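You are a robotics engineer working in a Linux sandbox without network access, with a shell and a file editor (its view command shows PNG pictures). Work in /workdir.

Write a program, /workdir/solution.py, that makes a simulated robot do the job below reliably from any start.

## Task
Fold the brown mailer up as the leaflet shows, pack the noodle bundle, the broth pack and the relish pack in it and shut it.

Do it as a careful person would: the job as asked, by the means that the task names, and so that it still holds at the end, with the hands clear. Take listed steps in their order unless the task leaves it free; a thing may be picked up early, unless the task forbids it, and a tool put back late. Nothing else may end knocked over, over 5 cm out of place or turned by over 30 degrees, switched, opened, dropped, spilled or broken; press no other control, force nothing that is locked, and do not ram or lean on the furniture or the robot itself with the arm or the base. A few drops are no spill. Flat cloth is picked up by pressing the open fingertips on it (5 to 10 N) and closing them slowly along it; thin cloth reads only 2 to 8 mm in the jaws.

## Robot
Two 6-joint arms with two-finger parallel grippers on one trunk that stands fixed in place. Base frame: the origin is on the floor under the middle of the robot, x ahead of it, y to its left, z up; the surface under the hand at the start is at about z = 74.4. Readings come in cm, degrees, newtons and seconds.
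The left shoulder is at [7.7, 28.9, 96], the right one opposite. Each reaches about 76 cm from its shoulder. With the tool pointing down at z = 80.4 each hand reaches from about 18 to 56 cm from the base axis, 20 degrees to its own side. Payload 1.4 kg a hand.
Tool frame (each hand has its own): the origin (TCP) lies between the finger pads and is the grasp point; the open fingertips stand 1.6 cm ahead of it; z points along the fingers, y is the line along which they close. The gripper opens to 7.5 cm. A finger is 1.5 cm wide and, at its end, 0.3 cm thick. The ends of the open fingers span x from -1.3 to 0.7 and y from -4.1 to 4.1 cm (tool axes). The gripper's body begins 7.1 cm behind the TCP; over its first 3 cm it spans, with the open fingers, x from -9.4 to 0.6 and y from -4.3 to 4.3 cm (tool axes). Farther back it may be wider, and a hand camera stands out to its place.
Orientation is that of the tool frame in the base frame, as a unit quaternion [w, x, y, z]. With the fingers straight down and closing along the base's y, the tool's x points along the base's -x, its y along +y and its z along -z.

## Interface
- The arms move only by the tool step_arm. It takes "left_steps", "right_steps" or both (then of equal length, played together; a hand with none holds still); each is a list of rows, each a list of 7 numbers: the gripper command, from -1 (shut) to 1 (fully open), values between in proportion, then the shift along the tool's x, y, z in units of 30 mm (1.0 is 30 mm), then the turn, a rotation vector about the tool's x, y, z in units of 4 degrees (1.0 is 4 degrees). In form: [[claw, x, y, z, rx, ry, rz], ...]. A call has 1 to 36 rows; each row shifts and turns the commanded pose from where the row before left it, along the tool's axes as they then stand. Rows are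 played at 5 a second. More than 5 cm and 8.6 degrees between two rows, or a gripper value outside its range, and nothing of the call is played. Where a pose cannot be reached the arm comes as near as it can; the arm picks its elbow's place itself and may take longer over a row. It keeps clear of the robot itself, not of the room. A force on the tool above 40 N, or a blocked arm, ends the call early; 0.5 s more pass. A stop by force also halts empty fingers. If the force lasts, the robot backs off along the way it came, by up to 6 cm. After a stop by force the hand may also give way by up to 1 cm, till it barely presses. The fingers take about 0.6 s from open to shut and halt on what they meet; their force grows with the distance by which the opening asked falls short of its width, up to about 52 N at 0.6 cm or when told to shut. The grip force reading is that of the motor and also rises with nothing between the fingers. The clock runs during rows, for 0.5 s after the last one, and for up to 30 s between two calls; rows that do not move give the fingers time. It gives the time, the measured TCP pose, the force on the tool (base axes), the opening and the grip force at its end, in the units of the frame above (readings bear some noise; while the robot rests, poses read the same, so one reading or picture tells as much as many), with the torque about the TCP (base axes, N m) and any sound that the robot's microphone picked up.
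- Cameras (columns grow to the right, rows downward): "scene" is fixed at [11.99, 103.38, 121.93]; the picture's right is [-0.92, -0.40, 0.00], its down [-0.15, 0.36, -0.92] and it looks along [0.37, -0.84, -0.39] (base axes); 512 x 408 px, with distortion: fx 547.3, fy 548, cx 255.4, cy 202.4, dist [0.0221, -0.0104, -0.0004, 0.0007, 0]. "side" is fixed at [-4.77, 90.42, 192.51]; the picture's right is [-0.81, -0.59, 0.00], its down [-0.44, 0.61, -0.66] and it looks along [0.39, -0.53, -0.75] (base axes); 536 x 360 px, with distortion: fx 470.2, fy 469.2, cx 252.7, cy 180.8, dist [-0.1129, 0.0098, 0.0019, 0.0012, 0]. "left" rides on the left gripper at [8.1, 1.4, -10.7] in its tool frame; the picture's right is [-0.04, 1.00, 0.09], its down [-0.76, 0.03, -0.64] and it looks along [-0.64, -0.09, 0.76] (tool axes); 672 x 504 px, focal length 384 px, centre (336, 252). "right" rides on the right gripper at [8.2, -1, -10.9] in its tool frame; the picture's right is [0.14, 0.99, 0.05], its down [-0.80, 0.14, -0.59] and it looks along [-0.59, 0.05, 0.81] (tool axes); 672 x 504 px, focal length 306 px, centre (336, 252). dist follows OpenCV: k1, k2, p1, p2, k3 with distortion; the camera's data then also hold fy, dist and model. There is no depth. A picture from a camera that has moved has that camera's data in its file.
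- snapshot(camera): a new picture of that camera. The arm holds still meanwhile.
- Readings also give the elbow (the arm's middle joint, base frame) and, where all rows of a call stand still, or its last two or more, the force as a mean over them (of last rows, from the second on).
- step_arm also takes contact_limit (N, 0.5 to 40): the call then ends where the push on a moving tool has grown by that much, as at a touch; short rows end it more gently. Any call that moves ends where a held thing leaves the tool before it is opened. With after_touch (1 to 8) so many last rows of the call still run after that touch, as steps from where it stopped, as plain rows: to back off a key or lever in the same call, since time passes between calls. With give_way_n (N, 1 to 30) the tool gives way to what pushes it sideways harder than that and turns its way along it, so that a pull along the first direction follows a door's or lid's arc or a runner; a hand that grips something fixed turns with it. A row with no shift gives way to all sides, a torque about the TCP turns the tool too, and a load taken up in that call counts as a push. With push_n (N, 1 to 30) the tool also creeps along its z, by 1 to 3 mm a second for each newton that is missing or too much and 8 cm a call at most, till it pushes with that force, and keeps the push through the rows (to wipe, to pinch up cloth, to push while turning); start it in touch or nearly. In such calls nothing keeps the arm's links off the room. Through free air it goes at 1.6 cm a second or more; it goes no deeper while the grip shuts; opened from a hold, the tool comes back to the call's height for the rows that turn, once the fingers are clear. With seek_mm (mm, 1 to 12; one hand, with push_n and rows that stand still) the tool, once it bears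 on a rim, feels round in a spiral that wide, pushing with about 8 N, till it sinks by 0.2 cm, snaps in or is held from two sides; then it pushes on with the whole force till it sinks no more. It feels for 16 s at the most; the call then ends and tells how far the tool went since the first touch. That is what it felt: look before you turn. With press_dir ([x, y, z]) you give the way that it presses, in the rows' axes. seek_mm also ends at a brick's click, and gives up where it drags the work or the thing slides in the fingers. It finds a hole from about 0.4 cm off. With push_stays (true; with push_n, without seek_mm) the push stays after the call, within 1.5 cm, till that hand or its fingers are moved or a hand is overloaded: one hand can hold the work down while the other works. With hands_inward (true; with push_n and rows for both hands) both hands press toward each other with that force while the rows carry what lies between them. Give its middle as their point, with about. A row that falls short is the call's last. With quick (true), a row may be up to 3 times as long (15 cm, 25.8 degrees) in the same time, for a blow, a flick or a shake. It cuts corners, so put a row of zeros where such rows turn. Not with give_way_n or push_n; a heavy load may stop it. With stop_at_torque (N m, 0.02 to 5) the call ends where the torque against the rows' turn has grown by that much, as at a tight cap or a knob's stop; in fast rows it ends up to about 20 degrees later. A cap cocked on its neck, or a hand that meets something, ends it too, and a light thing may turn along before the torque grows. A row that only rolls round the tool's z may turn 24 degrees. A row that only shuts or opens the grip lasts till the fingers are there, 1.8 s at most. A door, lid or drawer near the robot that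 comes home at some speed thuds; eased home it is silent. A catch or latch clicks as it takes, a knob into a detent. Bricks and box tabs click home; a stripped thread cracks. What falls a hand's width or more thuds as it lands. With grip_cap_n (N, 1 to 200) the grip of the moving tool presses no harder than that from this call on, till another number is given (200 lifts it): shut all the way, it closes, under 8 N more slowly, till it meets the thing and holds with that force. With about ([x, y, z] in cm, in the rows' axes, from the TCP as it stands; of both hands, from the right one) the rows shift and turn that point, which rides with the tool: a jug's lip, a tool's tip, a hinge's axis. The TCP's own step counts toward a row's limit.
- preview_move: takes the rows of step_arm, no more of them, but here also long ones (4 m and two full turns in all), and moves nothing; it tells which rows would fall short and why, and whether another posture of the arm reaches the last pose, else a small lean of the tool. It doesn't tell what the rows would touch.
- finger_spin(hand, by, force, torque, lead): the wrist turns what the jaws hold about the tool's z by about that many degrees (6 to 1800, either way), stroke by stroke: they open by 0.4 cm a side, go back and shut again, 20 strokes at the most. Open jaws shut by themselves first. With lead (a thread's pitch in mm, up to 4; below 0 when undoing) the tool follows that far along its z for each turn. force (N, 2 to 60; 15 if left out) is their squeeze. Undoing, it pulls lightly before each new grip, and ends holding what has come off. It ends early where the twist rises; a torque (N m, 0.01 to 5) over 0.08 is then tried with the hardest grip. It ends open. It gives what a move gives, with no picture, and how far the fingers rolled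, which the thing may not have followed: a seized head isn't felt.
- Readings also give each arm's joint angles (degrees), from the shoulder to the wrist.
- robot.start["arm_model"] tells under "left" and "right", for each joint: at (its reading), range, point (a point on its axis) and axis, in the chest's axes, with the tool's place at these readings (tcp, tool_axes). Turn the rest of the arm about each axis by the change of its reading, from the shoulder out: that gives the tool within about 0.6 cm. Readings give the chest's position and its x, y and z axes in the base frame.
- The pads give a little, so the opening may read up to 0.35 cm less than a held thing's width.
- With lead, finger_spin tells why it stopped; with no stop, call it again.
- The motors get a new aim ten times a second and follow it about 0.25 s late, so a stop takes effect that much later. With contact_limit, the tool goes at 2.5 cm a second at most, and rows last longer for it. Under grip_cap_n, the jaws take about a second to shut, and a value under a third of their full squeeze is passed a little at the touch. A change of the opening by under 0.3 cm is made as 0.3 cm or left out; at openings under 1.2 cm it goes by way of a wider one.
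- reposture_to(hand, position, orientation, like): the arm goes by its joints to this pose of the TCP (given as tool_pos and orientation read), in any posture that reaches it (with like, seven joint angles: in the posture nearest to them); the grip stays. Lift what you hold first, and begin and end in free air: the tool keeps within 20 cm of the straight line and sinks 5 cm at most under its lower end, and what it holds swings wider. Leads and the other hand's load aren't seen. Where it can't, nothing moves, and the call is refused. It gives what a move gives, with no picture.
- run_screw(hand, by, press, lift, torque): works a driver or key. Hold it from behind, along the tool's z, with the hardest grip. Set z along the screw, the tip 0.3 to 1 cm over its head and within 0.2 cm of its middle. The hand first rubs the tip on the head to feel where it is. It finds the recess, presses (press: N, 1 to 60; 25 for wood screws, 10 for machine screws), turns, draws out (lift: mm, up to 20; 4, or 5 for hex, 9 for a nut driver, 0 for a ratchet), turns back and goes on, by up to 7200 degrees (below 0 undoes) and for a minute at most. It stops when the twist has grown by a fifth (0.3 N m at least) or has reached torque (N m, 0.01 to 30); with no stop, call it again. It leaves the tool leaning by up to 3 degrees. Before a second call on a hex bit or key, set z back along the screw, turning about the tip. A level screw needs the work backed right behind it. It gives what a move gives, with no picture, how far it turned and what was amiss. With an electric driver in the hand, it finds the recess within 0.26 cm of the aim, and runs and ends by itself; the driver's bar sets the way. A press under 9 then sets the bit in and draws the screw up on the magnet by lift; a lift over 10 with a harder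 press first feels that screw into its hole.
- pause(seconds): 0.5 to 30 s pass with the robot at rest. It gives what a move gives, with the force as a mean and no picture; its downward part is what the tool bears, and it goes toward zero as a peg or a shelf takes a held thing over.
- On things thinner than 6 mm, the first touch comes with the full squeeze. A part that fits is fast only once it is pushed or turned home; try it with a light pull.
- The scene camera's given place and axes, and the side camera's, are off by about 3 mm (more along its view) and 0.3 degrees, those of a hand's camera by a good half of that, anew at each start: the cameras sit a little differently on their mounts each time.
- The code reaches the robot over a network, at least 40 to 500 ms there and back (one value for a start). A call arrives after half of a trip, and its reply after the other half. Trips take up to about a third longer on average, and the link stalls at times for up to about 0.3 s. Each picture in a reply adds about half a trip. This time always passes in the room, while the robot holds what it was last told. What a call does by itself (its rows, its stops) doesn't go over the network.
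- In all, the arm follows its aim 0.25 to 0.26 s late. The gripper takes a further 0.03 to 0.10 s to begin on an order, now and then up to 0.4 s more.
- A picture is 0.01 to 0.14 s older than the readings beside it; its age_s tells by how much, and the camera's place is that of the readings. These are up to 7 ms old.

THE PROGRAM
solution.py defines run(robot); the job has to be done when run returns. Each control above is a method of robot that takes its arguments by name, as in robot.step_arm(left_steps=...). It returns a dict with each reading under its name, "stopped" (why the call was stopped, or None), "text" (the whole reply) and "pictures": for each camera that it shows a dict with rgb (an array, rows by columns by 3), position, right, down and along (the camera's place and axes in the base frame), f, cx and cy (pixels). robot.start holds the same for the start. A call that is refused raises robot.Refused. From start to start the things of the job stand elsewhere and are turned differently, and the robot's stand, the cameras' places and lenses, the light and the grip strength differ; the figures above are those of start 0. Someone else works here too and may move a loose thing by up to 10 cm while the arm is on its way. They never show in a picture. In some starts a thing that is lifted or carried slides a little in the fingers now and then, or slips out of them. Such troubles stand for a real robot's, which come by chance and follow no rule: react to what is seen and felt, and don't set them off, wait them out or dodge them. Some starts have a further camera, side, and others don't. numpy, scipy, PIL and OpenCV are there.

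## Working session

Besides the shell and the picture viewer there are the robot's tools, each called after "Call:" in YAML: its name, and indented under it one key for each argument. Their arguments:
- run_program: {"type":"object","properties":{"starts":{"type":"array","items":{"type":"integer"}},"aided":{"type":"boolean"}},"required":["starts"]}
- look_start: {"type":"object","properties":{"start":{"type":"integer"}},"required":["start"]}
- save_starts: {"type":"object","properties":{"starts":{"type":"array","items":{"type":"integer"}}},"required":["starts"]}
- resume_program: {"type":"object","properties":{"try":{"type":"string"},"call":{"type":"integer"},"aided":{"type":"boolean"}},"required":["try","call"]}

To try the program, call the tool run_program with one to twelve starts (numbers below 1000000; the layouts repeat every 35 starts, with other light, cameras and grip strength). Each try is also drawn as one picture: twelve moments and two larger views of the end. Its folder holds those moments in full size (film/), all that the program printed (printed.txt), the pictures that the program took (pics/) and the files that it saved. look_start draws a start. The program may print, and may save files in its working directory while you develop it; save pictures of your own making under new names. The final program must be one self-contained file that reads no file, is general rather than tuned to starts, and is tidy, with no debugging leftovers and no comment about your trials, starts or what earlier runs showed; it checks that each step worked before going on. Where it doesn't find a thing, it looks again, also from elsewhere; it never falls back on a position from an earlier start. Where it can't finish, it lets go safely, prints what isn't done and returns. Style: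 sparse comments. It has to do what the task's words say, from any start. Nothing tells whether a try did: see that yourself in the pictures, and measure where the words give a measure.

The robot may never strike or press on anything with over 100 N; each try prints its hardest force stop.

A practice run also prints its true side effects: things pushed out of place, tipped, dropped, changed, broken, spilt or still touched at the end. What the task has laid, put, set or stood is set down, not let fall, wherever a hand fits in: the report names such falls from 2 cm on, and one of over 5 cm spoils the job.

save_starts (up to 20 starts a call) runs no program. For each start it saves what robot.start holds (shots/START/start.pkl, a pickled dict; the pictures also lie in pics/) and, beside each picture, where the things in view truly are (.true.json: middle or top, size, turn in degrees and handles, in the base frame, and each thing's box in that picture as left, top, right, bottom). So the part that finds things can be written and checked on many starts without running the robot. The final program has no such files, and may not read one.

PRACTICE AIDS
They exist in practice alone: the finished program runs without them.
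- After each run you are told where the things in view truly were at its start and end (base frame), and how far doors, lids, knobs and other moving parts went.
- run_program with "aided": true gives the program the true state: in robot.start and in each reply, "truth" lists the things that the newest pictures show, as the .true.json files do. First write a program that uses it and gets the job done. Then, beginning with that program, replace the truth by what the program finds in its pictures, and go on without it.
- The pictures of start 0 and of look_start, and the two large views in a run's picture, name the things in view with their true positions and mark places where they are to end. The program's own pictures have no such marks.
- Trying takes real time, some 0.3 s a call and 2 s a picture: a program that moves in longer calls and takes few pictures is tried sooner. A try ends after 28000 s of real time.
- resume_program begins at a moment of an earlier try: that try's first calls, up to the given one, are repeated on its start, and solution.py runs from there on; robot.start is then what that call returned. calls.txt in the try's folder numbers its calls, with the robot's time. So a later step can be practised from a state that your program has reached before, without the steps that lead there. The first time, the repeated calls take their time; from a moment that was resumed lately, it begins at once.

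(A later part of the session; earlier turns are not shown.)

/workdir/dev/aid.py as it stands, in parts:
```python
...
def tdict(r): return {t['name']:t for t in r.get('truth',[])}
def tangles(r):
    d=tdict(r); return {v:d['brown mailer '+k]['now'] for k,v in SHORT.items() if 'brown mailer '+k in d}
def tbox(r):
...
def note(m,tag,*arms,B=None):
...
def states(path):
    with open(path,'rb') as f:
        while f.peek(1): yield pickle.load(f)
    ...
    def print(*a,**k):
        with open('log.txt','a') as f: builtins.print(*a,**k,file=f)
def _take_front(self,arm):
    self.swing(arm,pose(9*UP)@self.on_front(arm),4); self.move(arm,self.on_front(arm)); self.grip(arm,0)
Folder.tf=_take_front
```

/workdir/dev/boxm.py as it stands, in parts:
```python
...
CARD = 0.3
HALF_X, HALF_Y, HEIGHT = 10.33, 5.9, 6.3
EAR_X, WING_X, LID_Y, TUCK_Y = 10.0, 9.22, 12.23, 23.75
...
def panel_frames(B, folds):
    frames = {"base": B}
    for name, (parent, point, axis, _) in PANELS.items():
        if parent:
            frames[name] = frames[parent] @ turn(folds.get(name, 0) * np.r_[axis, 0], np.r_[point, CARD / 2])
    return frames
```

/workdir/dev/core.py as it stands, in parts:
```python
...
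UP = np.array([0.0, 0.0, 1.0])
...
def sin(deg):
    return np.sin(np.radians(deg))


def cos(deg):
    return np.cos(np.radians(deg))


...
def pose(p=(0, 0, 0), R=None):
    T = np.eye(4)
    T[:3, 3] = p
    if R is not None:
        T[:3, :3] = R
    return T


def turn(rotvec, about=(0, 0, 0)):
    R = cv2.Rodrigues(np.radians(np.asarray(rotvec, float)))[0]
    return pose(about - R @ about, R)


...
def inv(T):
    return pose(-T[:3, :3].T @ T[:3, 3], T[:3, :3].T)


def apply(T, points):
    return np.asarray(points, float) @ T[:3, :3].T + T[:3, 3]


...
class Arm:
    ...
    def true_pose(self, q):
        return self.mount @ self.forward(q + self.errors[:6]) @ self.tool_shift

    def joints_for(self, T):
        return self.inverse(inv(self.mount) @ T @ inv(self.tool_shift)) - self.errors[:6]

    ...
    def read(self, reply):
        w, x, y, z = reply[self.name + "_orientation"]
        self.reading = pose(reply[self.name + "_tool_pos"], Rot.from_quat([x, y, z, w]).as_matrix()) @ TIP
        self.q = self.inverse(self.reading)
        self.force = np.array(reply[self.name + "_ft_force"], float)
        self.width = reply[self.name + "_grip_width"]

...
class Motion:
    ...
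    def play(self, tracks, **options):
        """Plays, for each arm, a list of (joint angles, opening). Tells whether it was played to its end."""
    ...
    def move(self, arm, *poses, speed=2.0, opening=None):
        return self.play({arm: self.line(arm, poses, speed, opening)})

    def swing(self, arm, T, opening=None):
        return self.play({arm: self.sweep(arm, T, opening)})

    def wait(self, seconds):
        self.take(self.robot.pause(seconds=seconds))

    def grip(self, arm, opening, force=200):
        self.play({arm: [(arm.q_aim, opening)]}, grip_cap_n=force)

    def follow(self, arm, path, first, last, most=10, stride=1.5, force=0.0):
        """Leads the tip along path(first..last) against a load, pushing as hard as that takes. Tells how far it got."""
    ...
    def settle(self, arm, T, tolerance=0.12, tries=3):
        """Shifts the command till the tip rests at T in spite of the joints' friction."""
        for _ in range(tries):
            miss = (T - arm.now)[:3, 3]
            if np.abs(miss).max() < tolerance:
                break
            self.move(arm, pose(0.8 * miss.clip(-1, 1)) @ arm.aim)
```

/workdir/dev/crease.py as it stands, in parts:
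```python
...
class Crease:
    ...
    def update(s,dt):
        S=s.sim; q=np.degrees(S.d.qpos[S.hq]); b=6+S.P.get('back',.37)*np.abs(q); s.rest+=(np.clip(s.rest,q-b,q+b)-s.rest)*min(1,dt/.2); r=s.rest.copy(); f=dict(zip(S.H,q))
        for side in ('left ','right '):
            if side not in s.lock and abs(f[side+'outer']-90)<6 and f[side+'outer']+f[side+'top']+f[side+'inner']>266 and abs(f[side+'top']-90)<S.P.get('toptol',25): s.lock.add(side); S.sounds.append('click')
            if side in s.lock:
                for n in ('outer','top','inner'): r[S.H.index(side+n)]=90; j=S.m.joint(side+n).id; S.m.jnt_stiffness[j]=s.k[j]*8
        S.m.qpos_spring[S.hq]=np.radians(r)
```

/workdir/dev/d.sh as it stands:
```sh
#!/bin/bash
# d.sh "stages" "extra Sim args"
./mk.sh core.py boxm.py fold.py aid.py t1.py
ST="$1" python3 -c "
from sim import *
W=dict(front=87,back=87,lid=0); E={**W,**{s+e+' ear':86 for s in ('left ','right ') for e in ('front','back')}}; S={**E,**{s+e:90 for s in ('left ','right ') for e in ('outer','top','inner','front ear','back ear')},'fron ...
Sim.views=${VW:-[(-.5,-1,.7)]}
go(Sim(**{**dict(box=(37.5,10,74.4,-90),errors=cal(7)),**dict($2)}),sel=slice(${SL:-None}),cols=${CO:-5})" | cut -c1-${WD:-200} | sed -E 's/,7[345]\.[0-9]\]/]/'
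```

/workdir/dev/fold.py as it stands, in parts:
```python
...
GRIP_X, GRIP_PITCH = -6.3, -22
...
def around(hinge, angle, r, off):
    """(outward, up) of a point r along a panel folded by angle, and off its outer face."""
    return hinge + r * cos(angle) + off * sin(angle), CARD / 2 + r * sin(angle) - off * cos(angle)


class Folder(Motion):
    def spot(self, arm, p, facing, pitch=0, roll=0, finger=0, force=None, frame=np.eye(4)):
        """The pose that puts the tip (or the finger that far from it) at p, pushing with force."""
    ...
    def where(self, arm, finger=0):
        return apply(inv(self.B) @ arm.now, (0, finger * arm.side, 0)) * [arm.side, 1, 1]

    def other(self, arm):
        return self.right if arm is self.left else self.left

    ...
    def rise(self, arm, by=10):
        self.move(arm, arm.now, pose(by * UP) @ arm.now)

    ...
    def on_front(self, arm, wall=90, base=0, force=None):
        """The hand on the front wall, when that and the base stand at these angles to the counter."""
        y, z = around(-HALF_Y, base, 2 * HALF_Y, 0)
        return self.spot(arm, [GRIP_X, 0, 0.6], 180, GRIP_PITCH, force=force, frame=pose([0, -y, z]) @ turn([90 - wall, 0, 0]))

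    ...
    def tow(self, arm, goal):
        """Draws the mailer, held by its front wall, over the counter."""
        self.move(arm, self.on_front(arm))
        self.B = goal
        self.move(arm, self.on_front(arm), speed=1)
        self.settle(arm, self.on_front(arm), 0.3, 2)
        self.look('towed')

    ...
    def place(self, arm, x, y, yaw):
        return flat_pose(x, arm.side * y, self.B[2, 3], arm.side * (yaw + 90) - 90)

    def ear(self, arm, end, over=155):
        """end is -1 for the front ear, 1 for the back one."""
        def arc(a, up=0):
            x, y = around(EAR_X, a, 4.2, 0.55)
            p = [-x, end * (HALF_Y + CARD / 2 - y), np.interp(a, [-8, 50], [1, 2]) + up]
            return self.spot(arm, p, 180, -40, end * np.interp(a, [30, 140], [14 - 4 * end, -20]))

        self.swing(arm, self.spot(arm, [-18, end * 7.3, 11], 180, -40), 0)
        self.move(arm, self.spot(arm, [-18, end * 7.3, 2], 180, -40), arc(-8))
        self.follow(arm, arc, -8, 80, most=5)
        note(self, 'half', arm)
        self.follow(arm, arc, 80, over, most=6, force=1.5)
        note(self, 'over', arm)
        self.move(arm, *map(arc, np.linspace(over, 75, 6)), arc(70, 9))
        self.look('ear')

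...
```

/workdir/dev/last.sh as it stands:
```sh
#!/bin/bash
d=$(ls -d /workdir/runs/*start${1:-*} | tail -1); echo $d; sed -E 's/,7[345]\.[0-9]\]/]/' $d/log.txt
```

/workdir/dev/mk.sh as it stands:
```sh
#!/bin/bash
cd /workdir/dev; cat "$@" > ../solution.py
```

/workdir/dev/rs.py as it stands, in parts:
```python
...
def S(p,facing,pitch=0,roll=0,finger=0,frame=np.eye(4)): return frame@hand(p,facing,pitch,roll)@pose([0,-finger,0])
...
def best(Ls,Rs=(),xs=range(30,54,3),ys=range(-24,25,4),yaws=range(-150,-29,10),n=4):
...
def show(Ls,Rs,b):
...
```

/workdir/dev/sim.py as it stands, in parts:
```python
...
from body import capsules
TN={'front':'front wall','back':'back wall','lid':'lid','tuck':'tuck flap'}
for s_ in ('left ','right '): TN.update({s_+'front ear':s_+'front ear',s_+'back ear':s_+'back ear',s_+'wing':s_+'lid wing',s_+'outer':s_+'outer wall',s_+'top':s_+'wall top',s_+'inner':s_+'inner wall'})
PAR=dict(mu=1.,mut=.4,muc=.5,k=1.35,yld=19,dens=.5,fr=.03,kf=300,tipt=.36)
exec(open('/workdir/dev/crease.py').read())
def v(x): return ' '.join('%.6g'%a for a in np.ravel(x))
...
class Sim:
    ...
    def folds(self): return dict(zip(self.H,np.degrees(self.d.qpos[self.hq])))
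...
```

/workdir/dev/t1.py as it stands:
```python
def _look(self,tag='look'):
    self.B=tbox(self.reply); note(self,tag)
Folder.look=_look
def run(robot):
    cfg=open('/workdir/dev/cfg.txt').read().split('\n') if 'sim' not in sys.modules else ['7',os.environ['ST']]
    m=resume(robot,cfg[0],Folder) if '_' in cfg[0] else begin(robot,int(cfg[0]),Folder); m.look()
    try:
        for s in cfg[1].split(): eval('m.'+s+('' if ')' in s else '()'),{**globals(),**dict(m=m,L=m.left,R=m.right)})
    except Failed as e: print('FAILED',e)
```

```bash
cd /workdir/dev && ./last.sh
```

```text
/workdir/runs/033_start7
resumed 0.04999999999997762
look t91 box[37.9,10.0]-76/0 F89
towed t97 box[31.8,-3.9]-72/1 F87
up t110 box[35.8,-2.4,80.9]-74/71 F2 B69 lid2 Rw1 |l [-6.9 2.8 11.9] F[-3 -4 -1] w0.22/55 |r [ 7.3 11.3 0.3] F[ 0 0 24]
up t113 box[39.6,-1.2,80.5]-74/111 F-16 B111 lid1 |l [-6.7 10.7 11.3] F[-1 -3 3] w0.22/55 |r [ 7.3 11.3 0.3] F[ 0 0 24]
left t117 box[39.7,-1.3,80.5]-73/111 RFe-2 |l [-6.7 10.8 11.3] F[-1 -1 4] w0.22/55
beyond t120 box[41.3,-0.8,79.7]-72/127 F-21 B127 |l [-6.5 13.7 9.7] F[-2 -2 6] w0.22/55
turned t123 box[38.6,3.7,79.3]-49/134 B134 |l [-6.4 13.2 8.9] F[2 0 2] w0.22/55
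to 131 t124 box[38.9,4.3,79.2]-48/138 F-18 B135 lid2 |l [-6.7 14. 8.6] F[-1 -2 3] w0.22/55
to 137 t126 box[39.3,4.6,79.2]-48/143 F-17 B137 LBe-1 Lo-1 lid6 |l [-6.6 14.8 8. ] F[-2 -1 6] w0.22/55
to 143 t128 box[39.6,4.9,79.2]-48/149 B138 LBe-2 lid11 |l [-6.7 15.7 7.4] F[-3 -2 7] w0.22/55
over t136 box[39.6,4.9,79.2]-48/149 |l [-6.6 15.7 7.5] F[-2 1 7] w0.22/55
back t140 box[36.4,1.9,81.2]-48/81 F-6 B80 LBe0 lid0 |l [-6.5 4.7 12.4] F[-1 -1 0] w0.22/55
back t145 box[38.2,-4.2]-70/0 F89 B67 Lo1
```

```bash
cd /workdir/dev && cat crease.py rs.py && ls ../runs && for r in ../runs/0{1,2}*; do [ -f $r/log.txt ] && echo $r $(wc -l < $r/log.txt); done | tr '\n' ' '
```

```text
def RANGE(n): return (-10,178)
def TRIM(n,o):
    o=o.copy()
    if 'inner' in n: o[:,0]=np.clip(o[:,0],-23.4,23.4)
    return o
class Crease:
    def __init__(s,sim): s.sim=sim; s.rest=np.zeros(16); s.lock=set(); s.k=sim.m.jnt_stiffness.copy()
    def preset(s,n,a): i=s.sim.H.index(n); s.rest[i]=a; s.sim.d.qpos[s.sim.hq[i]]=np.radians(a); s.update(0)
    def update(s,dt):
        S=s.sim; q=np.degrees(S.d.qpos[S.hq]); b=6+S.P.get('back',.37)*np.abs(q); s.rest+=(np.clip(s.rest,q-b,q+b)-s.rest)*min(1,dt/.2); r=s.rest.copy(); f=dict(zip(S.H,q))
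        for side in ('left ','right '):
            if side not in s.lock and abs(f[side+'outer']-90)<6 and f[side+'outer']+f[side+'top']+f[side+'inner']>266 and abs(f[side+'top']-90)<S.P.get('toptol',25): s.lock.add(side); S.sounds.append('click')
            if side in s.lock:
                for n in ('outer','top','inner'): r[S.H.index(side+n)]=90; j=S.m.joint(side+n).id; S.m.jnt_stiffness[j]=s.k[j]*8
        S.m.qpos_spring[S.hq]=np.radians(r)
"""reach search: best box pose for a set of left/right hand poses given in the box frame (right ones mirrored)"""
exec(open('core.py').read()+open('boxm.py').read()+open('fold.py').read())
from sim import spheres
np.set_printoptions(precision=0,suppress=True,linewidth=200)
L,R=Arm('left',1),Arm('right',-1)
def S(p,facing,pitch=0,roll=0,finger=0,frame=np.eye(4)): return frame@hand(p,facing,pitch,roll)@pose([0,-finger,0])
def mg(a,B,T):
    T=B@np.diag([a.side,1,1,1])@T@np.diag([1,a.side,1,1]); q=a.joints_for(T); m=np.minimum(q-LIMITS[:,0],LIMITS[:,1]-q)
    w=apply(T,-WRIST_TO_TIP); 
    pl=(np.linalg.norm([max(0,w[0]-14),max(0,abs(w[2]-86.8)-2.5)])-7.7)*4
    w=apply(T,[9.5,0,-13.5]); cm=(np.linalg.norm([max(0,w[0]-14),max(0,abs(w[2]-86.8)-2.5)])-2)*8
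    return np.r_[m,1.5*pl,cm],q
def best(Ls,Rs=(),xs=range(30,54,3),ys=range(-24,25,4),yaws=range(-150,-29,10),n=4):
    out=[]
    for x in xs:
        for y in ys:
            for yaw in yaws:
                B=flat_pose(x,y,74.4,yaw); w=99;k=None
                for a,Ts in ((L,Ls),(R,Rs)):
                    for i,T in enumerate(Ts):
                        m=mg(a,B,T)[0]
                        if m.min()<w: w,k=m.min(),f'{a.name[0]}{i}J{m.argmin()+1}'
                        if w<-15: break
                    if w<-15: break
                out.append((round(w),x,y,yaw,k))
    return sorted(out,reverse=True)[:n]
def show(Ls,Rs,b):
    B=flat_pose(b[0],b[1],74.4,b[2]); s=''
    for a,Ts in ((L,Ls),(R,Rs)):
        for T in Ts: m,q=mg(a,B,T); s+=f' {m.min():.0f}/J{m.argmin()+1}'
        s+=' |'
    for U in Rs:
        for T in Ls:
            (n,p,r),(n2,p2,r2)=spheres(L,mg(L,B,T)[1],1),spheres(R,mg(R,B,U)[1],1); s+=f' {(np.linalg.norm(p[:,None]-p2,axis=2)-r[:,None]-r2).min():.0f}'
    return s
003_start0
004_start0
005_start0
006_start0
007_start0
008_start0
008_start4
008_start7
009_start4
010_start4
011_start4
012_start0
013_start0
014_start0
015_start0
016_start0
017_start0
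018_start7
019_start7
020_start7
021_start7
022_start7
023_start7
024_start7
025_start7
026_start7
027_start7
028_start7
029_start7
030_start7
031_start7
032_start7
033_start7
../runs/016_start0 38 ../runs/017_start0 32 ../runs/018_start7 24 ../runs/019_start7 8 ../runs/020_start7 31 ../runs/021_start7 18 ../runs/022_start7 37 ../runs/023_start7 32 ../runs/024_start7 11 ../runs/025_start7 24 ../runs/026_start7 4 ../runs/027_start7 21 ../runs/028_start7 7 ../runs/029_start7 11 
```

View /workdir/runs/033_start7/film.png

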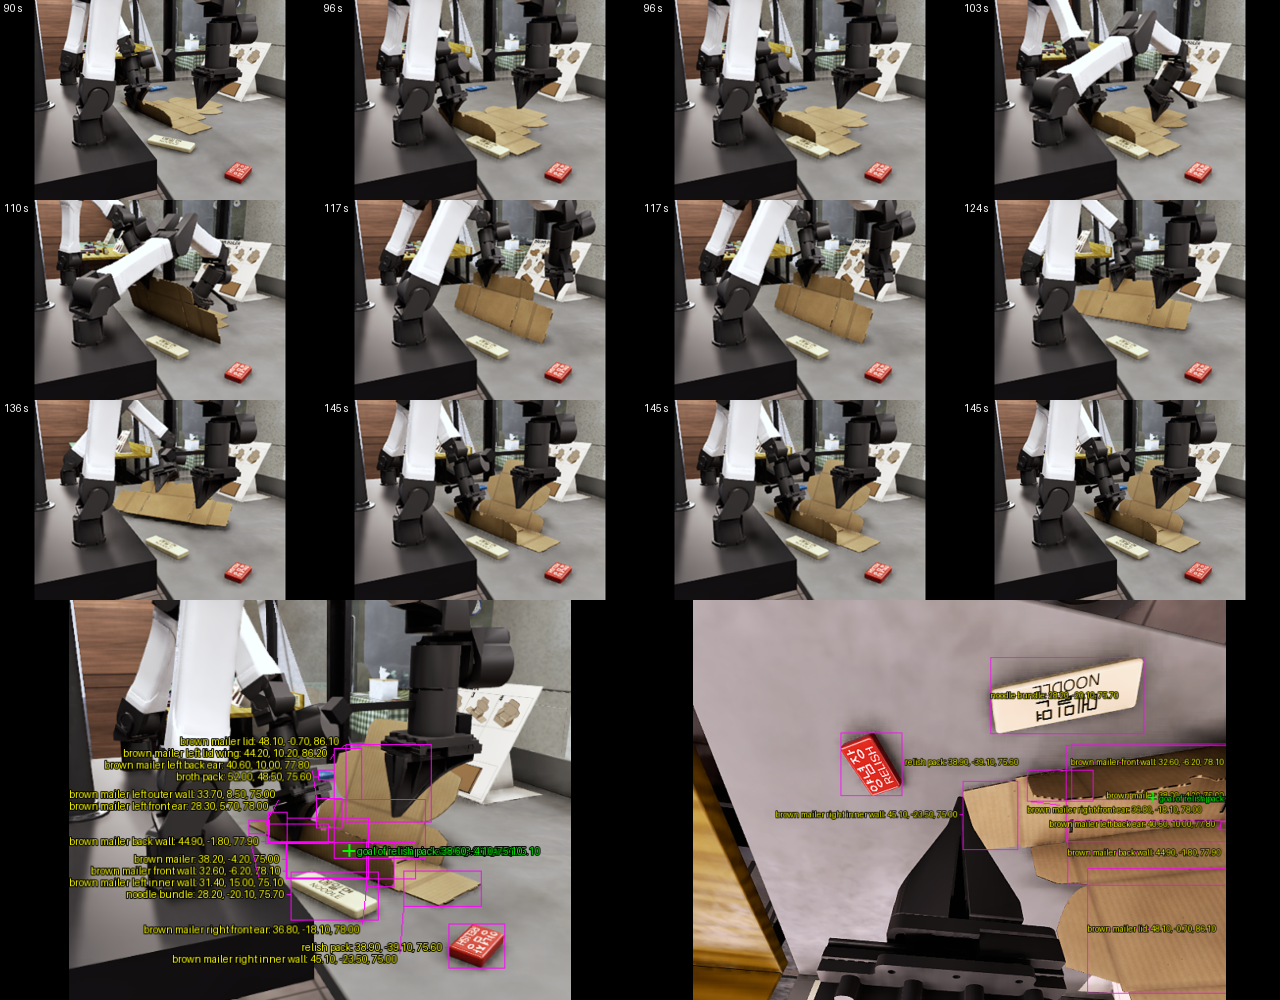

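```bash
cd /workdir/dev && for r in 016_start0 017_start0 018_start7 020_start7 022_start7 023_start7; do echo $r; for k in F B LFe RFe LBe; do v=$(grep -oE " $k-?[0-9]+" ../runs/$r/log.txt | sed "s/ $k//" | tr '\n' ' '); [ $(echo $v | wc -w) -gt 3 ] && echo "  $k: $v"; done; done
```

```text
016_start0
  F: 1 1 0 2 4 0 0 0 0 
017_start0
  F: 1 8 16 26 7 7 5 20 6 6 6 6 6 6 6 6 6 6 6 6 6 6 6 
018_start7
020_start7
  F: 4 10 19 35 14 14 29 44 21 20 35 50 25 52 89 44 103 55 118 68 130 81 81 129 80 
022_start7
  F: 25 25 25 65 17 66 67 15 90 16 87 87 49 108 59 125 70 128 128 76 143 83 157 90 161 96 96 
  LFe: -18 -5 -64 -33 -79 -43 -43 
  RFe: -18 -5 -64 -33 -79 -43 -43 
023_start7
  F: 14 130 68 59 46 52 
```

```bash
cd /workdir/dev && cat > /tmp/q.py <<'E'
from rs import *
hold=S([GRIP_X,-5.9,.75],180,-22)
ears=[S([-17,-7.3,2],180,-40),S([-14.2,-6.6,1],180,-40,-18),S([-6.2,-4.3,2],180,-40,20),S([-17,8.5,3.5],180,-55),S([-14.8,8,3.5],180,-55),S([-10.5,2.7,3.5],180,-45),S([-6.2,5,2.7],180,-40,-10)]
side=[S([-26,-2,4],270,-22,58),S([-24.8,-2,.5],270,-22,58),S([-15,-2,5],270,-22,58),S([-10,-2,3],270,-22,0),S([-10,-2,5],270,-22,40)]
print(best([hold],ears)); print(best([hold],side)); b=best([hold],ears+side); print(b); print(show([hold],ears+side,b[0][1:4]))
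E
./py /tmp/q.py
```

```text
[(38, 42, 16, -90, 'r3J5'), (37, 45, 16, -90, 'l0J6'), (36, 48, 8, -100, 'l0J6'), (36, 45, 12, -90, 'r3J5')]
[(38, 42, 16, -90, 'r0J3'), (37, 45, 16, -90, 'l0J6'), (37, 42, 20, -80, 'r0J5'), (36, 51, 12, -90, 'r0J5')]
[(38, 42, 16, -90, 'r7J3'), (37, 45, 16, -90, 'l0J6'), (36, 45, 12, -90, 'r3J5'), (36, 42, 12, -90, 'r3J5')]
 38/J6 | 53/J3 44/J3 47/J5 38/J5 39/J5 52/J5 63/J3 38/J3 40/J3 44/J3 49/J4 59/J3 | 12 9 1 16 14 7 2 25 25 14 3 8
```

```bash
cd /workdir/dev && python3 - <<'E'
s=open('fold.py').read()
i=s.index("    def ear(self")
s=s[:i]+'''    def ear(self, arm, end, over=160):
        """end is -1 for the front ear, 1 for the back one."""
        name = "back" if end > 0 else "front"
        wall = panel_frames(np.eye(4), self.folds)[name]

        def arc(a, out=0, up=0):
            x, z = around(EAR_X, a, np.interp(a, [0, 60], [4.7, 4.2]), 0.55)
            height = np.interp(a, [20, 80], [3.6, 2]) if end > 0 else 2
            pitch = np.interp(a, [30, 90], [-55, -40]) if end > 0 else -40
            roll = np.interp(a, [30, 140], [-20 if end > 0 else 10, -20]) + 90 - self.folds[name]
            return self.spot(arm, apply(wall, [-x - out, end * (HALF_Y + height), z]) + up * UP, 180, pitch, -end * roll)

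        self.swing(arm, arc(-10, 4, 5), 0)
        self.move(arm, arc(-10, 4), arc(-10))
        note(self, 'behind', arm)
        self.follow(arm, arc, -10, 80, most=5)
        note(self, 'half', arm)
        self.follow(arm, arc, 80, over, most=6, force=1.5)
        self.wait(2)
        note(self, 'over', arm)
        self.move(arm, *map(arc, np.linspace(over, 60, 6)), arc(60, 5, 2))
        self.look('ear')

    def side_wall(self, arm):
        holder = self.other(arm)

        def straddle(outer, roll):
            def heading_(a):
                return np.array([-cos(a), 0, sin(a)])

            top = np.array([-HALF_X, -1.5, CARD / 2]) + HEIGHT * heading_(outer)
            low = top - 3.3 * heading_(outer) + CARD / 2 * heading_(outer - 90)
            high = top + 0.68 * heading_(outer + roll / 2) + 3.3 * heading_(outer + roll) + CARD / 2 * heading_(outer + roll - 90)
            span = high - low
            opening = min(7.5, np.linalg.norm(span) * np.interp(outer, [20, 55], [0, 1]))
            lean = min(np.interp(outer, [45, 80], [58, 68]), np.degrees(np.arctan2(span[2], span[0])))
            force = 2 * heading_(outer + roll + 90) + np.interp(roll, [60, 180], [0, 7]) * heading_(180)
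            high[2] = max(high[2], 1.2)
            return arm.joints_for(self.spot(arm, high, 270, -20, lean, -opening / 2, force)), opening

        def rod(x, z):
            return self.spot(arm, [x, -1.5, z], 270, -20, 58)

        self.swing(arm, rod(-26, 4), 0)
        self.move(holder, pose(3.5 * UP) @ self.on_front(holder))
        self.move(arm, rod(-25.3, 0.6))
        self.settle(arm, rod(-25.3, 0.6), 0.2)
        self.move(arm, rod(-22, 0.6), speed=1)
        note(self, 'under', arm)
        self.move(holder, self.on_front(holder, force=-6 * UP))
        self.move(arm, arm.true_pose(straddle(5, 40)[0]), speed=1)
        for part in ((5, 40), (45, 35)), ((45, 35), (90, 55)), ((90, 55), (90, 100)), ((90, 100), (90, 140)), ((90, 140), (90, 180)):
            self.play({arm: [straddle(*p) for p in np.linspace(*part, 9)[1:]]}, grip_cap_n=20)
            note(self, 'roll', arm)
        self.grip(arm, 0, 20)
        note(self, 'shut', arm)
        self.move(arm, arm.now)
        self.grip(arm, 3)
        self.rise(arm)
        self.look('side')
'''
open('fold.py','w').write(s)
s=open('aid.py').read()
s=s.replace("self.B=tbox(self.reply); note(self,tag)","""self.B=tbox(self.reply); note(self,tag); d=tdict(self.reply)
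    self.folds={**self.__dict__.get('folds',{}),**{n:d['brown mailer '+t]['now'] for n,t in TN.items() if 'brown mailer '+t in d}}""")
s=s.replace("def _look","""TN={'front':'front wall','back':'back wall','lid':'lid','tuck':'tuck flap'}
for s_ in ('left ','right '): TN.update({s_+'front ear':s_+'front ear',s_+'back ear':s_+'back ear',s_+'wing':s_+'lid wing',s_+'outer':s_+'outer wall',s_+'top':s_+'wall top',s_+'inner':s_+'inner wall'})
Folder.tw=lambda self,arm,*p: self.tow(arm,self.place(arm,*p))
def _look""")
open('aid.py','w').write(s)
E
VW="[(.7,-1,.7)]" CO=5 ./d.sh "tf(L) ear(R,-1) ear(R,1) side_wall(R)" "folds={'front':80,'back':70}"
```

```text
look t1 box[37.5,10.0]-90/0 F80 B69
         ~~~~~~~~~~~~~~~~~~~~~~~~~~~~~~~~~~~~~~~~~~~~~^^^^^
  File "/workdir/solution.py", line 656, in run
    for s in cfg[1].split(): eval('m.'+s+('' if ')' in s else '()'),{**globals(),**dict(m=m,L=m.left,R=m.right)})
                             ~~~~^^^^^^^^^^^^^^^^^^^^^^^^^^^^^^^^^^^^^^^^^^^^^^^^^^^^^^^^^^^^^^^^^^^^^^^^^^^^^^^^
  File "<string>", line 1, in <module>
  File "/workdir/solution.py", line 522, in ear
    wall = panel_frames(np.eye(4), self.folds)[name]
                                   ^^^^^^^^^^
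AttributeError: 'Folder' object has no attribute 'folds'. Did you mean: 'hold'?
```

```bash
cd /workdir/dev && grep -n "_look" -A3 aid.py | head -30; wc -l aid.py fold.py
```

```text
   70 aid.py
  250 fold.py
  320 total
```

```bash
cd /workdir/dev && python3 - <<'E'
s=open('t1.py').read()
s=s.replace("self.B=tbox(self.reply); note(self,tag)","""self.B=tbox(self.reply); note(self,tag); d=tdict(self.reply)
    self.folds={**self.__dict__.get('folds',{}),**{n:d['brown mailer '+t]['now'] for n,t in TN.items() if 'brown mailer '+t in d}}""")
s=s.replace("def _look","""TN={'front':'front wall','back':'back wall','lid':'lid','tuck':'tuck flap'}
for s_ in ('left ','right '): TN.update({s_+'front ear':s_+'front ear',s_+'back ear':s_+'back ear',s_+'wing':s_+'lid wing',s_+'outer':s_+'outer wall',s_+'top':s_+'wall top',s_+'inner':s_+'inner wall'})
Folder.tw=lambda self,arm,*p: self.tow(arm,self.place(arm,*p))
def _look""")
s=s.replace("self.move(arm,self.on_front(arm)); self.grip(arm,0)","self.move(arm,self.on_front(arm)); self.grip(arm,0); self.look()")
open('t1.py','w').write(s)
E
VW="[(.7,-1,.7)]" CO=5 ./d.sh "tf(L) ear(R,-1) ear(R,1) side_wall(R)" "folds={'front':80,'back':70}"
```

```text
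look t1 box[37.5,10.0]-90/0 F80 B69
behind t12 box[38.0,9.9]-90/0 F89 B67 lid-1 |r [14.6 -8.3 2. ] F[0 0 0] L:front
half t17 box[38.3,10.0]-89/0 RFe76 |r [11.4 -3. 2.6] F[ 1 -1 -1] L:front R:right front ear
over t25 box[36.9,10.3]-92/0 F90 RFe164 |r [ 6.9 -3.9 2.4] F[2 3 1] L:front R:front R:right front ear
ear t28 box[37.6,10.1]-90/0 RFe98 Ro-1 L:front R:right front ear
behind t30 box[37.6,10.1]-90/0 RBe1 Ro-0 |r [14.6 8.3 3.2] F[0 0 0] L:front
half t36 box[37.5,10.1]-90/0 B78 RBe79 lid-0 |r [11.3 3.1 3.7] F[1 0 1] L:front R:right back ear
over t41 box[37.7,10.4]-89/0 B60 RFe97 RBe151 lid-1 |r [7.2 5.6 3.4] F[ 2 -1 2] L:front R:right back ear
ear t44 box[37.7,10.2]-89/0 B68 RBe91 L:front R:right back ear
under t50 box[37.1,10.5,76.1]-89/14 F77 B66 Ro1 |r [22.3 -1. 0.7] F[1 0 0] L:front R:right inner
roll t54 box[37.1,10.4]-89/0 F91 B67 RBe90 Ro47 Rt17 Ri14 |r [17.2 -0.8 6.6] F[1 0 0] L:front R:right inner
roll t57 box[37.1,10.4]-89/0 Ro80 Rt41 Ri33 |r [ 9.4 -1. 5.7] F[1 0 1] L:front R:right inner
roll t59 box[37.2,10.5]-89/0 RBe97 Ro88 Ri61 |r [ 8.7 -1.1 4.8] F[1 0 2] L:front R:right inner R:right outer
roll t61 box[37.2,10.5]-89/0 B69 RBe89 Rt33 Ri100 |r [ 8.8 -1. 4.2] F[ 3 -1 2] w3.43/0 L:front R:right inner R:right outer
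roll t63 box[37.3,10.6]-89/0 B70 RFe91 RBe91 Ro90 Rt42 Ri128 |r [ 9.4 -1. 3.8] F[4 0 1] w1.30/0 L:front R:right inner R:right outer
shut t64 box[37.3,10.8]-89/0 B72 RFe90 Rt47 Ri131 |r [ 9.7 -0.9 3.9] F[3 0 0] w0.87/0 L:front R:right inner R:right outer
side t68 box[37.3,10.4]-89/0 B69 RFe96 RBe89 Ro52 Rt27 Ri78 L:front R:right inner R:right outer
```

```bash
cd /workdir/dev && tail -2 ../runs/033_start7/calls.txt | cut -c1-150; printf '033_start7\ntw(L,38,10,-90) ear(R,-1) ear(R,1) side_wall(R)' > cfg.txt; ./mk.sh core.py boxm.py fold.py aid.py t1.py
```

```text
58 139.9 s step_arm
59 144.8 s step_arm
```

Call:
resume_program:
  try: "033_start7"
  call: 59
  aided: true

```text
start 7: the program ran to its end; ended at 240 s after 58 calls; force stops 0; side effects: kit box front is still touched; picture: runs/034_start7/film.png
truly, at the start (base frame, cm): brown mailer middle [38.1, 10.5, 75.0], turned -102.0 degrees; noodle bundle middle [30.3, -18.6, 75.7], turned -50.0 degrees; brown mailer inside top [38.5, 10.4, 75.1], turned -102.0 degrees; broth pack middle [52.0, 48.5, 75.6], turned 17.0 degrees; relish pack middle [38.9, -39.1, 75.6], turned -151.0 degrees; brown mailer right inner wall middle [33.7, -9.5, 75.0], turned to 0.0 degrees (shut 90.0, open 0.0); brown mailer right wall top middle [34.5, -6.1, 75.0], turned to 0.0 degrees (shut 90.0, open 0.0); brown mailer right outer wall middle [35.2, -2.7, 75.0], turned to -0.0 degrees (shut 90.0, open 0.0); brown mailer right front ear middle [26.7, 0.0, 75.0], turned to -0.0 degrees (shut 90.0, open 0.0); brown mailer right back ear middle [44.1, -3.8, 75.0], turned to 0.0 degrees (shut 90.0, open 0.0); brown mailer front wall middle [29.3, 12.4, 75.0], turned to 0.0 degrees (shut 90.0,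 open 0.0); brown mailer left front ear middle [32.1, 24.7, 75.0], turned to -0.0 degrees (shut 90.0, open 0.0); brown mailer left outer wall middle [41.0, 23.6, 75.0], turned to -0.0 degrees (shut 90.0, open 0.0); brown mailer right lid wing middle [53.2, -4.7, 75.0], turned to 0.0 degrees (shut 90.0, open 0.0); brown mailer left wall top middle [41.7, 27.0, 75.0], turned to 0.0 degrees (shut 90.0, open 0.0); brown mailer back wall middle [47.0, 8.5, 75.0], turned to -0.0 degrees (shut 90.0, open 0.0)
truly, at the end (base frame, cm): brown mailer middle [38.2, 11.7, 75.0], turned -87.0 degrees; noodle bundle middle [28.2, -20.1, 75.7], turned -70.0 degrees; brown mailer inside top [38.6, 11.7, 75.2], turned -87.0 degrees; broth pack middle [52.0, 48.5, 75.6], turned 17.0 degrees; relish pack middle [38.9, -39.1, 75.6], turned -151.0 degrees; brown mailer left front ear middle [31.7, 24.0, 78.0], turned to 0.0 degrees (shut 90.0, open 0.0); brown mailer front wall middle [32.3, 11.4, 78.1], turned to 89.5 degrees (shut 90.0, open 0.0); brown mailer left outer wall middle [37.6, 25.1, 75.0], turned to 0.6 degrees (shut 90.0, open 0.0); brown mailer right inner wall middle [38.8, -0.3, 82.6], turned to 61.9 degrees (shut 90.0, open 0.0); brown mailer left wall top middle [37.4, 28.6, 75.0], turned to 0.1 degrees (shut 90.0, open 0.0); brown mailer right wall top middle [39.0, -2.6, 80.4], turned to 27.7 degrees (shut 90.0, open 0.0); brown mailer right lid wing middle [48.7, 0.7, 86.5], turned to -1.4 degrees (shut 90.0, open 0.0); brown mailer right front ear middle [35.4, 1.8, 78.1], turned to 95.9 degrees (shut 90.0, open 0.0); brown mailer right back ear middle [43.2, 1.5, 78.8], turned to 80.2 degrees (shut 90.0, open 0.0); brown mailer left back ear middle [44.5,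 24.6, 77.8], turned to 0.1 degrees (shut 90.0, open 0.0); brown mailer right outer wall middle [38.9, -0.6, 77.6], turned to 51.6 degrees (shut 90.0, open 0.0)
truly, parts that move: brown mailer right inner wall turns from 90 (shut) to 0 (open) degrees: 0 at the start, 0 to 107.2 on the way, 61.9 at the end; brown mailer right wall top turns from 90 (shut) to 0 (open) degrees: 0 at the start, 0 to 52.3 on the way, 27.7 at the end; brown mailer right outer wall turns from 90 (shut) to 0 (open) degrees: -0 at the start, -0.4 to 90.7 on the way, 51.6 at the end; brown mailer right front ear turns from 90 (shut) to 0 (open) degrees: -0 at the start, -3.7 to 160.7 on the way, 95.9 at the end; brown mailer right back ear turns from 90 (shut) to 0 (open) degrees: 0 at the start, 0 to 140.8 on the way, 80.2 at the end; brown mailer front wall turns from 90 (shut) to 0 (open) degrees: 0 at the start, -21.4 to 90.7 on the way, 89.5 at the end; brown mailer left front ear turns from 90 (shut) to 0 (open) degrees: -0 at the start, -0 to -0 on the way, 0 at the end; brown mailer left outer wall turns from 90 (shut) to 0 (open) degrees: -0 at the start, -1.7 to 1.3 on the way, 0.6 at the end
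```

```bash
cd /workdir/dev && ./last.sh
```

```text
/workdir/runs/034_start7
resumed 0.050000000000009814
look t145 box[38.2,-4.2]-70/0 F89 B67 RFe-1 Lo1
towed t152 box[38.3,9.4]-91/1 F86
behind t158 box[38.2,10.3]-90/0 F88 RFe-4 |r [16.6 -7.9 1.9] F[3 0 1]
half t165 box[38.1,10.3]-90/0 RFe78 |r [12.2 -1.9 2.6] F[ 2 0 -1]
over t180 box[37.4,10.4]-91/0 F89 RFe161 |r [ 7.3 -3.2 2.6] F[3 3 2]
ear t183 box[37.5,10.4]-90/0 RFe96
behind t186 box[37.5,10.4]-90/0 Rw1 |r [14.7 8.4 3.1] F[ 0 -1 -1]
half t199 box[37.9,12.0]-84/0 F91 RBe54 Rw4 |r [12.9 2.2 5.4] F[8 0 4]
over t206 box[38.2,11.5]-87/0 F89 B69 RBe141 lid-1 Rw-1 |r [7.8 3.8 2.9] F[ 1 -1 1]
ear t209 box[38.1,11.3]-88/0 RBe80
under t218 box[38.2,11.1,76.9]-88/16 F73 |r [22.3 -1.3 0.8] F[2 0 0]
roll t224 box[38.1,11.5]-88/0 F90 Ro55 Rt7 Ri6 |r [17.3 -1.7 6.3] F[2 0 1]
roll t226 box[38.2,11.6]-87/0 RFe99 RBe97 Ro91 Rt44 Ri12 |r [ 9.8 -1.8 5.4] F[ 4 -1 1]
roll t229 box[38.2,11.6]-87/0 RBe99 Rt52 Ri42 |r [ 8.8 -1.4 5.2] F[ 4 -1 3]
roll t231 box[38.2,11.7]-87/0 RBe93 Rt30 Ri95 |r [ 8.9 -1.4 4.9] F[ 6 -2 8] w3.38/11
roll t234 box[38.3,11.7]-87/0 B70 RFe100 RBe92 Rt24 Ri104 |r [ 8.8 -1.5 5.3] F[ 9 -4 7] w2.93/16
shut t235 box[38.3,11.7]-87/0 Ri105 |r [ 8.8 -1.5 5.3] F[ 9 -4 7] w2.92/16
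side t240 box[38.2,11.7]-87/0 RFe96 RBe80 Ro52 Rt28 Ri62
```

```bash
cd /workdir/dev && cat > /tmp/q.py <<'E'
exec(open('core.py').read()+open('aid.py').read().split("if 'sim' not in sys.modules:\n    import builtins")[0])
import glob
for d in sorted(glob.glob('/workdir/runs/0*/state.pkl')):
    S=[(s[2]['clock'],tangles(s[2])) for s in states(d)]
    for k in ('F','B','lid','Lw'):
        v=[(t,a[k]) for t,a in S if k in a]
        if v and np.ptp([x[1] for x in v])>40:
            out=[];last=None
            for t,x in v:
                if last is None or abs(x-last)>1.5: out.append(f'{x:.0f}'); last=x
            print(d[14:17],k,' '.join(out))
E
./py /tmp/q.py; grep -n "F[0-9]" ../runs/023_start7/log.txt | cut -c1-150
```

```text
021 F 72 104 76 37 59 36 57 32 55 34 54 32 53 32
022 F 25 19 28 33 40 48 57 65 17 27 34 42 51 62 64 66 15 25 33 41 50 67 85 90 16 28 37 48 65 79 87 49 56 65 74 83 87 92 96 108 59 64 73 82 88 101 112 123 125 70 75 84 91 103 116 122 124 128 76 79 87 100 114 128 139 143 83 85 96 110 124 139 148 157 90 105 118 134 149 160 96
023 F 0 4 10 19 14 24 27 32 34 40 46 68 102 125 130 68 65 68 72 68 58 61 59 56 52 46 52
025 F 0 7 15 25 33 11 22 36 49 62 29 87 140 90 76 73
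027 F 123 128 133 137 141 90 84
027 B 0 5 11 15 22 29 34 39 42 46 48 50 46 36 44 33
028 B -0 5 9 12 13 19 46 35
029 B -0 19 46 60 69 73 66 63 57 30
030 F 29 83 70 85 1 23 57 68 75 87 100 36 87
030 B -0 3 81 53 48 43 37
031 F 29 85 69 72 89 40 48 68 72 79 89 100 36 85
031 B -0 2 0 65 37 36 29 26
033 F 89 87 2 -16 -21 -18 -6 89
033 B 0 69 111 127 134 137 139 80 67
5:rocked t42 box[39.7,5.5,75.0]-92/0 F14 |l [-4.1 -6.9 0.3] F[ 0 0 22] w2.27/0
7:over t75 box[40.9,5.5,75.0]-96/0 F130 |l [-4.5 -2.9 4.1] F[ 0 -1 4] |r [2.5 3.5 0.1] F[ 3 -1 23]
8:front t80 box[40.9,5.5,75.0]-96/0 F68
24:half t240 box[41.1,6.2,75.0]-97/0 F59 RFe85 |r [11.8 -1.7 2.3] F[ 0 -1 0]
25:over t246 box[41.1,6.2,75.0]-97/0 F46 RFe142 |r [ 7.1 -3.9 1.9] F[0 1 0]
26:ear t249 box[41.1,6.2,75.0]-97/0 F52 RFe72
```

```bash
cd /workdir/dev && python3 - <<'E'
s=open('fold.py').read()
i=s.index("    def ear(self")
s=s[:i]+'''    def crease_front(self, arm, over=160):
        """Bends the front wall so far in that it springs back to upright."""
        holder = self.other(arm)

        def arc(a, up=0):
            y, z = around(HALF_Y, a, 4.8, 0.5)
            return self.spot(arm, [-5, -y, z + up], 180, GRIP_PITCH, np.interp(a, [50, 130], [35, 0]))

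        self.hold(holder, -3.5, 2.5, 180, -38, 0)
        self.grip(arm, 3)
        self.move(arm, self.on_front(arm, 75), self.spot(arm, [GRIP_X, -9, 7.5], 180, GRIP_PITCH, 20))
        self.move(arm, self.spot(arm, [-5, -13.5, 6], 180, GRIP_PITCH, 35), arc(35), opening=0)
        note(self, 'behind', arm)
        self.follow(arm, arc, 35, over, most=12, stride=2.5, force=1)
        self.wait(6)
        note(self, 'over', arm, holder)
        self.move(arm, *map(arc, np.linspace(over, 70, 10)), arc(70, 4), speed=1)
        self.look('creased')
        self.move(arm, pose(7.5 * UP) @ self.on_front(arm), self.on_front(arm), opening=4)
        self.grip(arm, 0)
        self.rise(holder)
        self.look('held')

    def ear(self, arm, end, over=155):
        """end is -1 for the front ear, 1 for the back one."""
        name = "back" if end > 0 else "front"
        wall = panel_frames(np.eye(4), self.folds)[name]

        def arc(a, out=0, up=0):
            x, z = around(EAR_X, a, np.interp(a, [0, 60], [4.7, 4.2]), 0.55)
            height = np.interp(a, [10, 70], [3.3, 1.3]) if end > 0 else 2
            pitch = np.interp(a, [30, 90], [-54, -40]) if end > 0 else -40
            roll = np.interp(a, [0, 45], [0, 20]) if end > 0 else np.interp(a, [30, 140], [10, -20])
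            return self.spot(arm, apply(wall, [-x - out, end * (HALF_Y + height), z]) + up * UP, 180, pitch, roll)

        self.swing(arm, arc(-10, 4, 5), 0)
        self.move(arm, arc(-10, 4), arc(-10))
        note(self, 'behind', arm)
        self.follow(arm, arc, -10, 80, most=5)
        note(self, 'half', arm)
        self.follow(arm, arc, 80, over, most=6, force=1.5)
        self.wait(2)
        note(self, 'over', arm)
        self.move(arm, *map(arc, np.linspace(over, 60, 6)), arc(60, 5, 2))
        self.look('ear')

    def prop_back(self, arm):
        """Holds the back wall upright by its unfolded ear."""
        def on_ear(angle, out=0.0, force=None):
            wall = pose([0, HALF_Y, CARD / 2]) @ turn([angle - 90, 0, 0])
            return self.spot(arm, [-13.4 - out, 0, 3.8 + out / 2], 180, -55, force=force, frame=wall)

        self.grip(arm, 3)
        self.move(arm, pose(7.5 * UP) @ self.on_front(arm))
        self.look()
        angle = self.folds["back"]
        self.move(arm, self.spot(arm, [-19, -3, 9], 180, -45), on_ear(angle, 5), on_ear(angle), opening=4)
        self.grip(arm, 0)
        note(self, 'ear held', arm)
        self.move(arm, *[on_ear(a, force=-5 * UP) for a in np.linspace(angle, 91, 6)], speed=1)
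        note(self, 'propped', arm)

    def side_wall(self, arm):
        holder = self.other(arm)

        def straddle(outer, roll):
            def heading_(a):
                return np.array([-cos(a), 0, sin(a)])

            top = np.array([-HALF_X, -1.5, CARD / 2]) + HEIGHT * heading_(outer)
            low = top - 3.3 * heading_(outer) + CARD / 2 * heading_(outer - 90)
            high = top + 0.68 * heading_(outer + roll / 2) + 3.3 * heading_(outer + roll) + CARD / 2 * heading_(outer + roll - 90)
            span = high - low
            opening = min(7.5, np.linalg.norm(span) * np.interp(outer, [20, 55], [0, 1]))
            lean = min(np.interp(outer, [45, 80], [58, 68]), np.degrees(np.arctan2(span[2], span[0])))
            force = np.interp(roll, [60, 120], [2, 0]) * heading_(outer + roll + 90) - np.interp(roll, [60, 120], [0, 2]) * UP
            high[2] = max(high[2], 1.2)
            return arm.joints_for(self.spot(arm, high, 270, -20, lean, -opening / 2, force)), opening

        def rod(x, z):
            return self.spot(arm, [x, -1.5, z], 270, -20, 58)

        def roll(*stages):
            for part in zip(stages, stages[1:]):
                self.play({arm: [straddle(*p) for p in np.linspace(*part, 9)[1:]]}, grip_cap_n=20)
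                note(self, 'roll', arm)

        self.swing(arm, rod(-26, 4), 0)
        self.move(holder, self.B @ turn([-15, 0, 0], [0, HALF_Y, 0]) @ inv(self.B) @ self.on_front(holder))
        self.move(arm, rod(-25.3, 0.6))
        self.settle(arm, rod(-25.3, 0.6), 0.2)
        self.move(arm, rod(-22, 0.6), speed=1)
        note(self, 'under', arm)
        self.move(holder, self.on_front(holder, force=-6 * UP))
        self.move(arm, arm.true_pose(straddle(5, 40)[0]), speed=1)
        roll((5, 40), (45, 35), (90, 55), (90, 115))
        self.prop_back(holder)
        roll((90, 115), (90, 145), (90, 180))
        self.grip(arm, 0, 20)
        note(self, 'shut', arm)
        self.grip(arm, 0)
        note(self, 'shut', arm)
        self.move(arm, arm.now)
        self.grip(arm, 3)
        self.look('side')
'''
open('fold.py','w').write(s)
s=open('crease.py').read()
s=s.replace("np.clip(s.rest,q-b,q+b)","np.clip(s.rest,q-np.where(q>0,b,9),q+np.where(q>0,9,b))").replace("return (-10,178)","return (-10,178) if n=='lid' else (-100,178)")
open('crease.py','w').write(s)
E
VW="[(.7,-1,.7)]" CO=5 ./d.sh "tf(L) crease_front(L) ear(R,-1) ear(R,1) side_wall(R)" "folds={'front':70,'back':68}"
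```

```text
look t1 box[37.5,10.0]-90/0 F70 B66
behind t21 box[38.4,9.6]-90/0 F63 B65 lid-2 |l [ -5.3 -12.3 3.4] F[ 1 -1 3] !rail_rail_-0.8 !rail_rail_-1.1 L:front L:table R:base
over t32 box[38.7,9.5]-91/0 F140 LFe-13 RFe-13 |l [-5.4 -3.6 2.4] F[ 0 -5 15] |r [ 4.3 0.5 -1.3] F[-1 0 13] L:front R:base
creased t37 box[38.7,9.5]-91/0 F83 LFe-3 RFe-3 L:front R:base
held t43 box[38.7,9.5]-91/0 F90 !rail_rail_-0.2 L:front R:base
behind t46 box[38.7,9.5]-91/0 |r [14.7 -7.4 2.3] F[0 0 0] L:front R:right front ear
half t51 box[39.4,9.7]-90/0 F89 RFe76 |r [11.6 -2.5 2.2] F[1 0 1] L:front R:right front ear
over t59 box[38.1,10.1]-93/0 F90 RFe161 |r [ 6.8 -3. 2.4] F[4 3 2] L:front R:front R:right front ear
ear t61 box[38.8,9.9]-90/0 RFe97 Ro-1 L:front R:right front ear
behind t64 box[38.8,9.9]-90/0 RBe2 |r [14.6 8.4 2.8] F[0 0 0] L:front R:right back ear
half t70 box[38.5,11.1]-87/0 F92 B59 RBe72 Ro0 lid-2 Rw60 |r [11.8 3.1 5.2] F[3 1 3] L:front R(5):right wing R:right back ear
over t76 box[38.6,11.2]-87/0 B37 RBe110 lid11 Rw108 |r [9.1 5.6 3.8] F[4 1 3] L:front R(5):right wing R:right back ear
ear t78 box[38.7,10.4]-90/1 F90 B43 RFe96 RBe65 Ro-1 lid2 Rw64 L:front R(5):right wing R:right back ear
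under t84 box[39.0,10.7,76.2]-89/16 F89 B41 Ro0 Rw63 |r [22.3 -1.1 0.7] F[1 0 0] L:front R:right inner
roll t89 box[38.7,11.0]-89/0 F90 RBe64 Ro46 Rt18 Ri14 |r [17.6 -1.4 6.7] F[1 0 0] L:front R:right inner
roll t91 box[38.7,11.0]-89/0 B40 RBe78 Ro74 Rt43 Ri37 |r [ 9.9 -1.6 5.8] F[1 0 1] L:front R:right inner
roll t93 box[38.7,11.0]-89/0 B35 RBe79 Ro78 Rt55 Ri65 |r [ 9.4 -1.6 4.5] F[1 0 4] L:front R:right inner R:right outer
look t96 box[38.7,11.0]-89/0 F89 RFe93 Rt56 Ri64 L:base R:right inner R:right outer
FAILED the left hand cannot reach [35.5 30.  83.4] [ -21.   20.  118.   57.   47. -118.]
```

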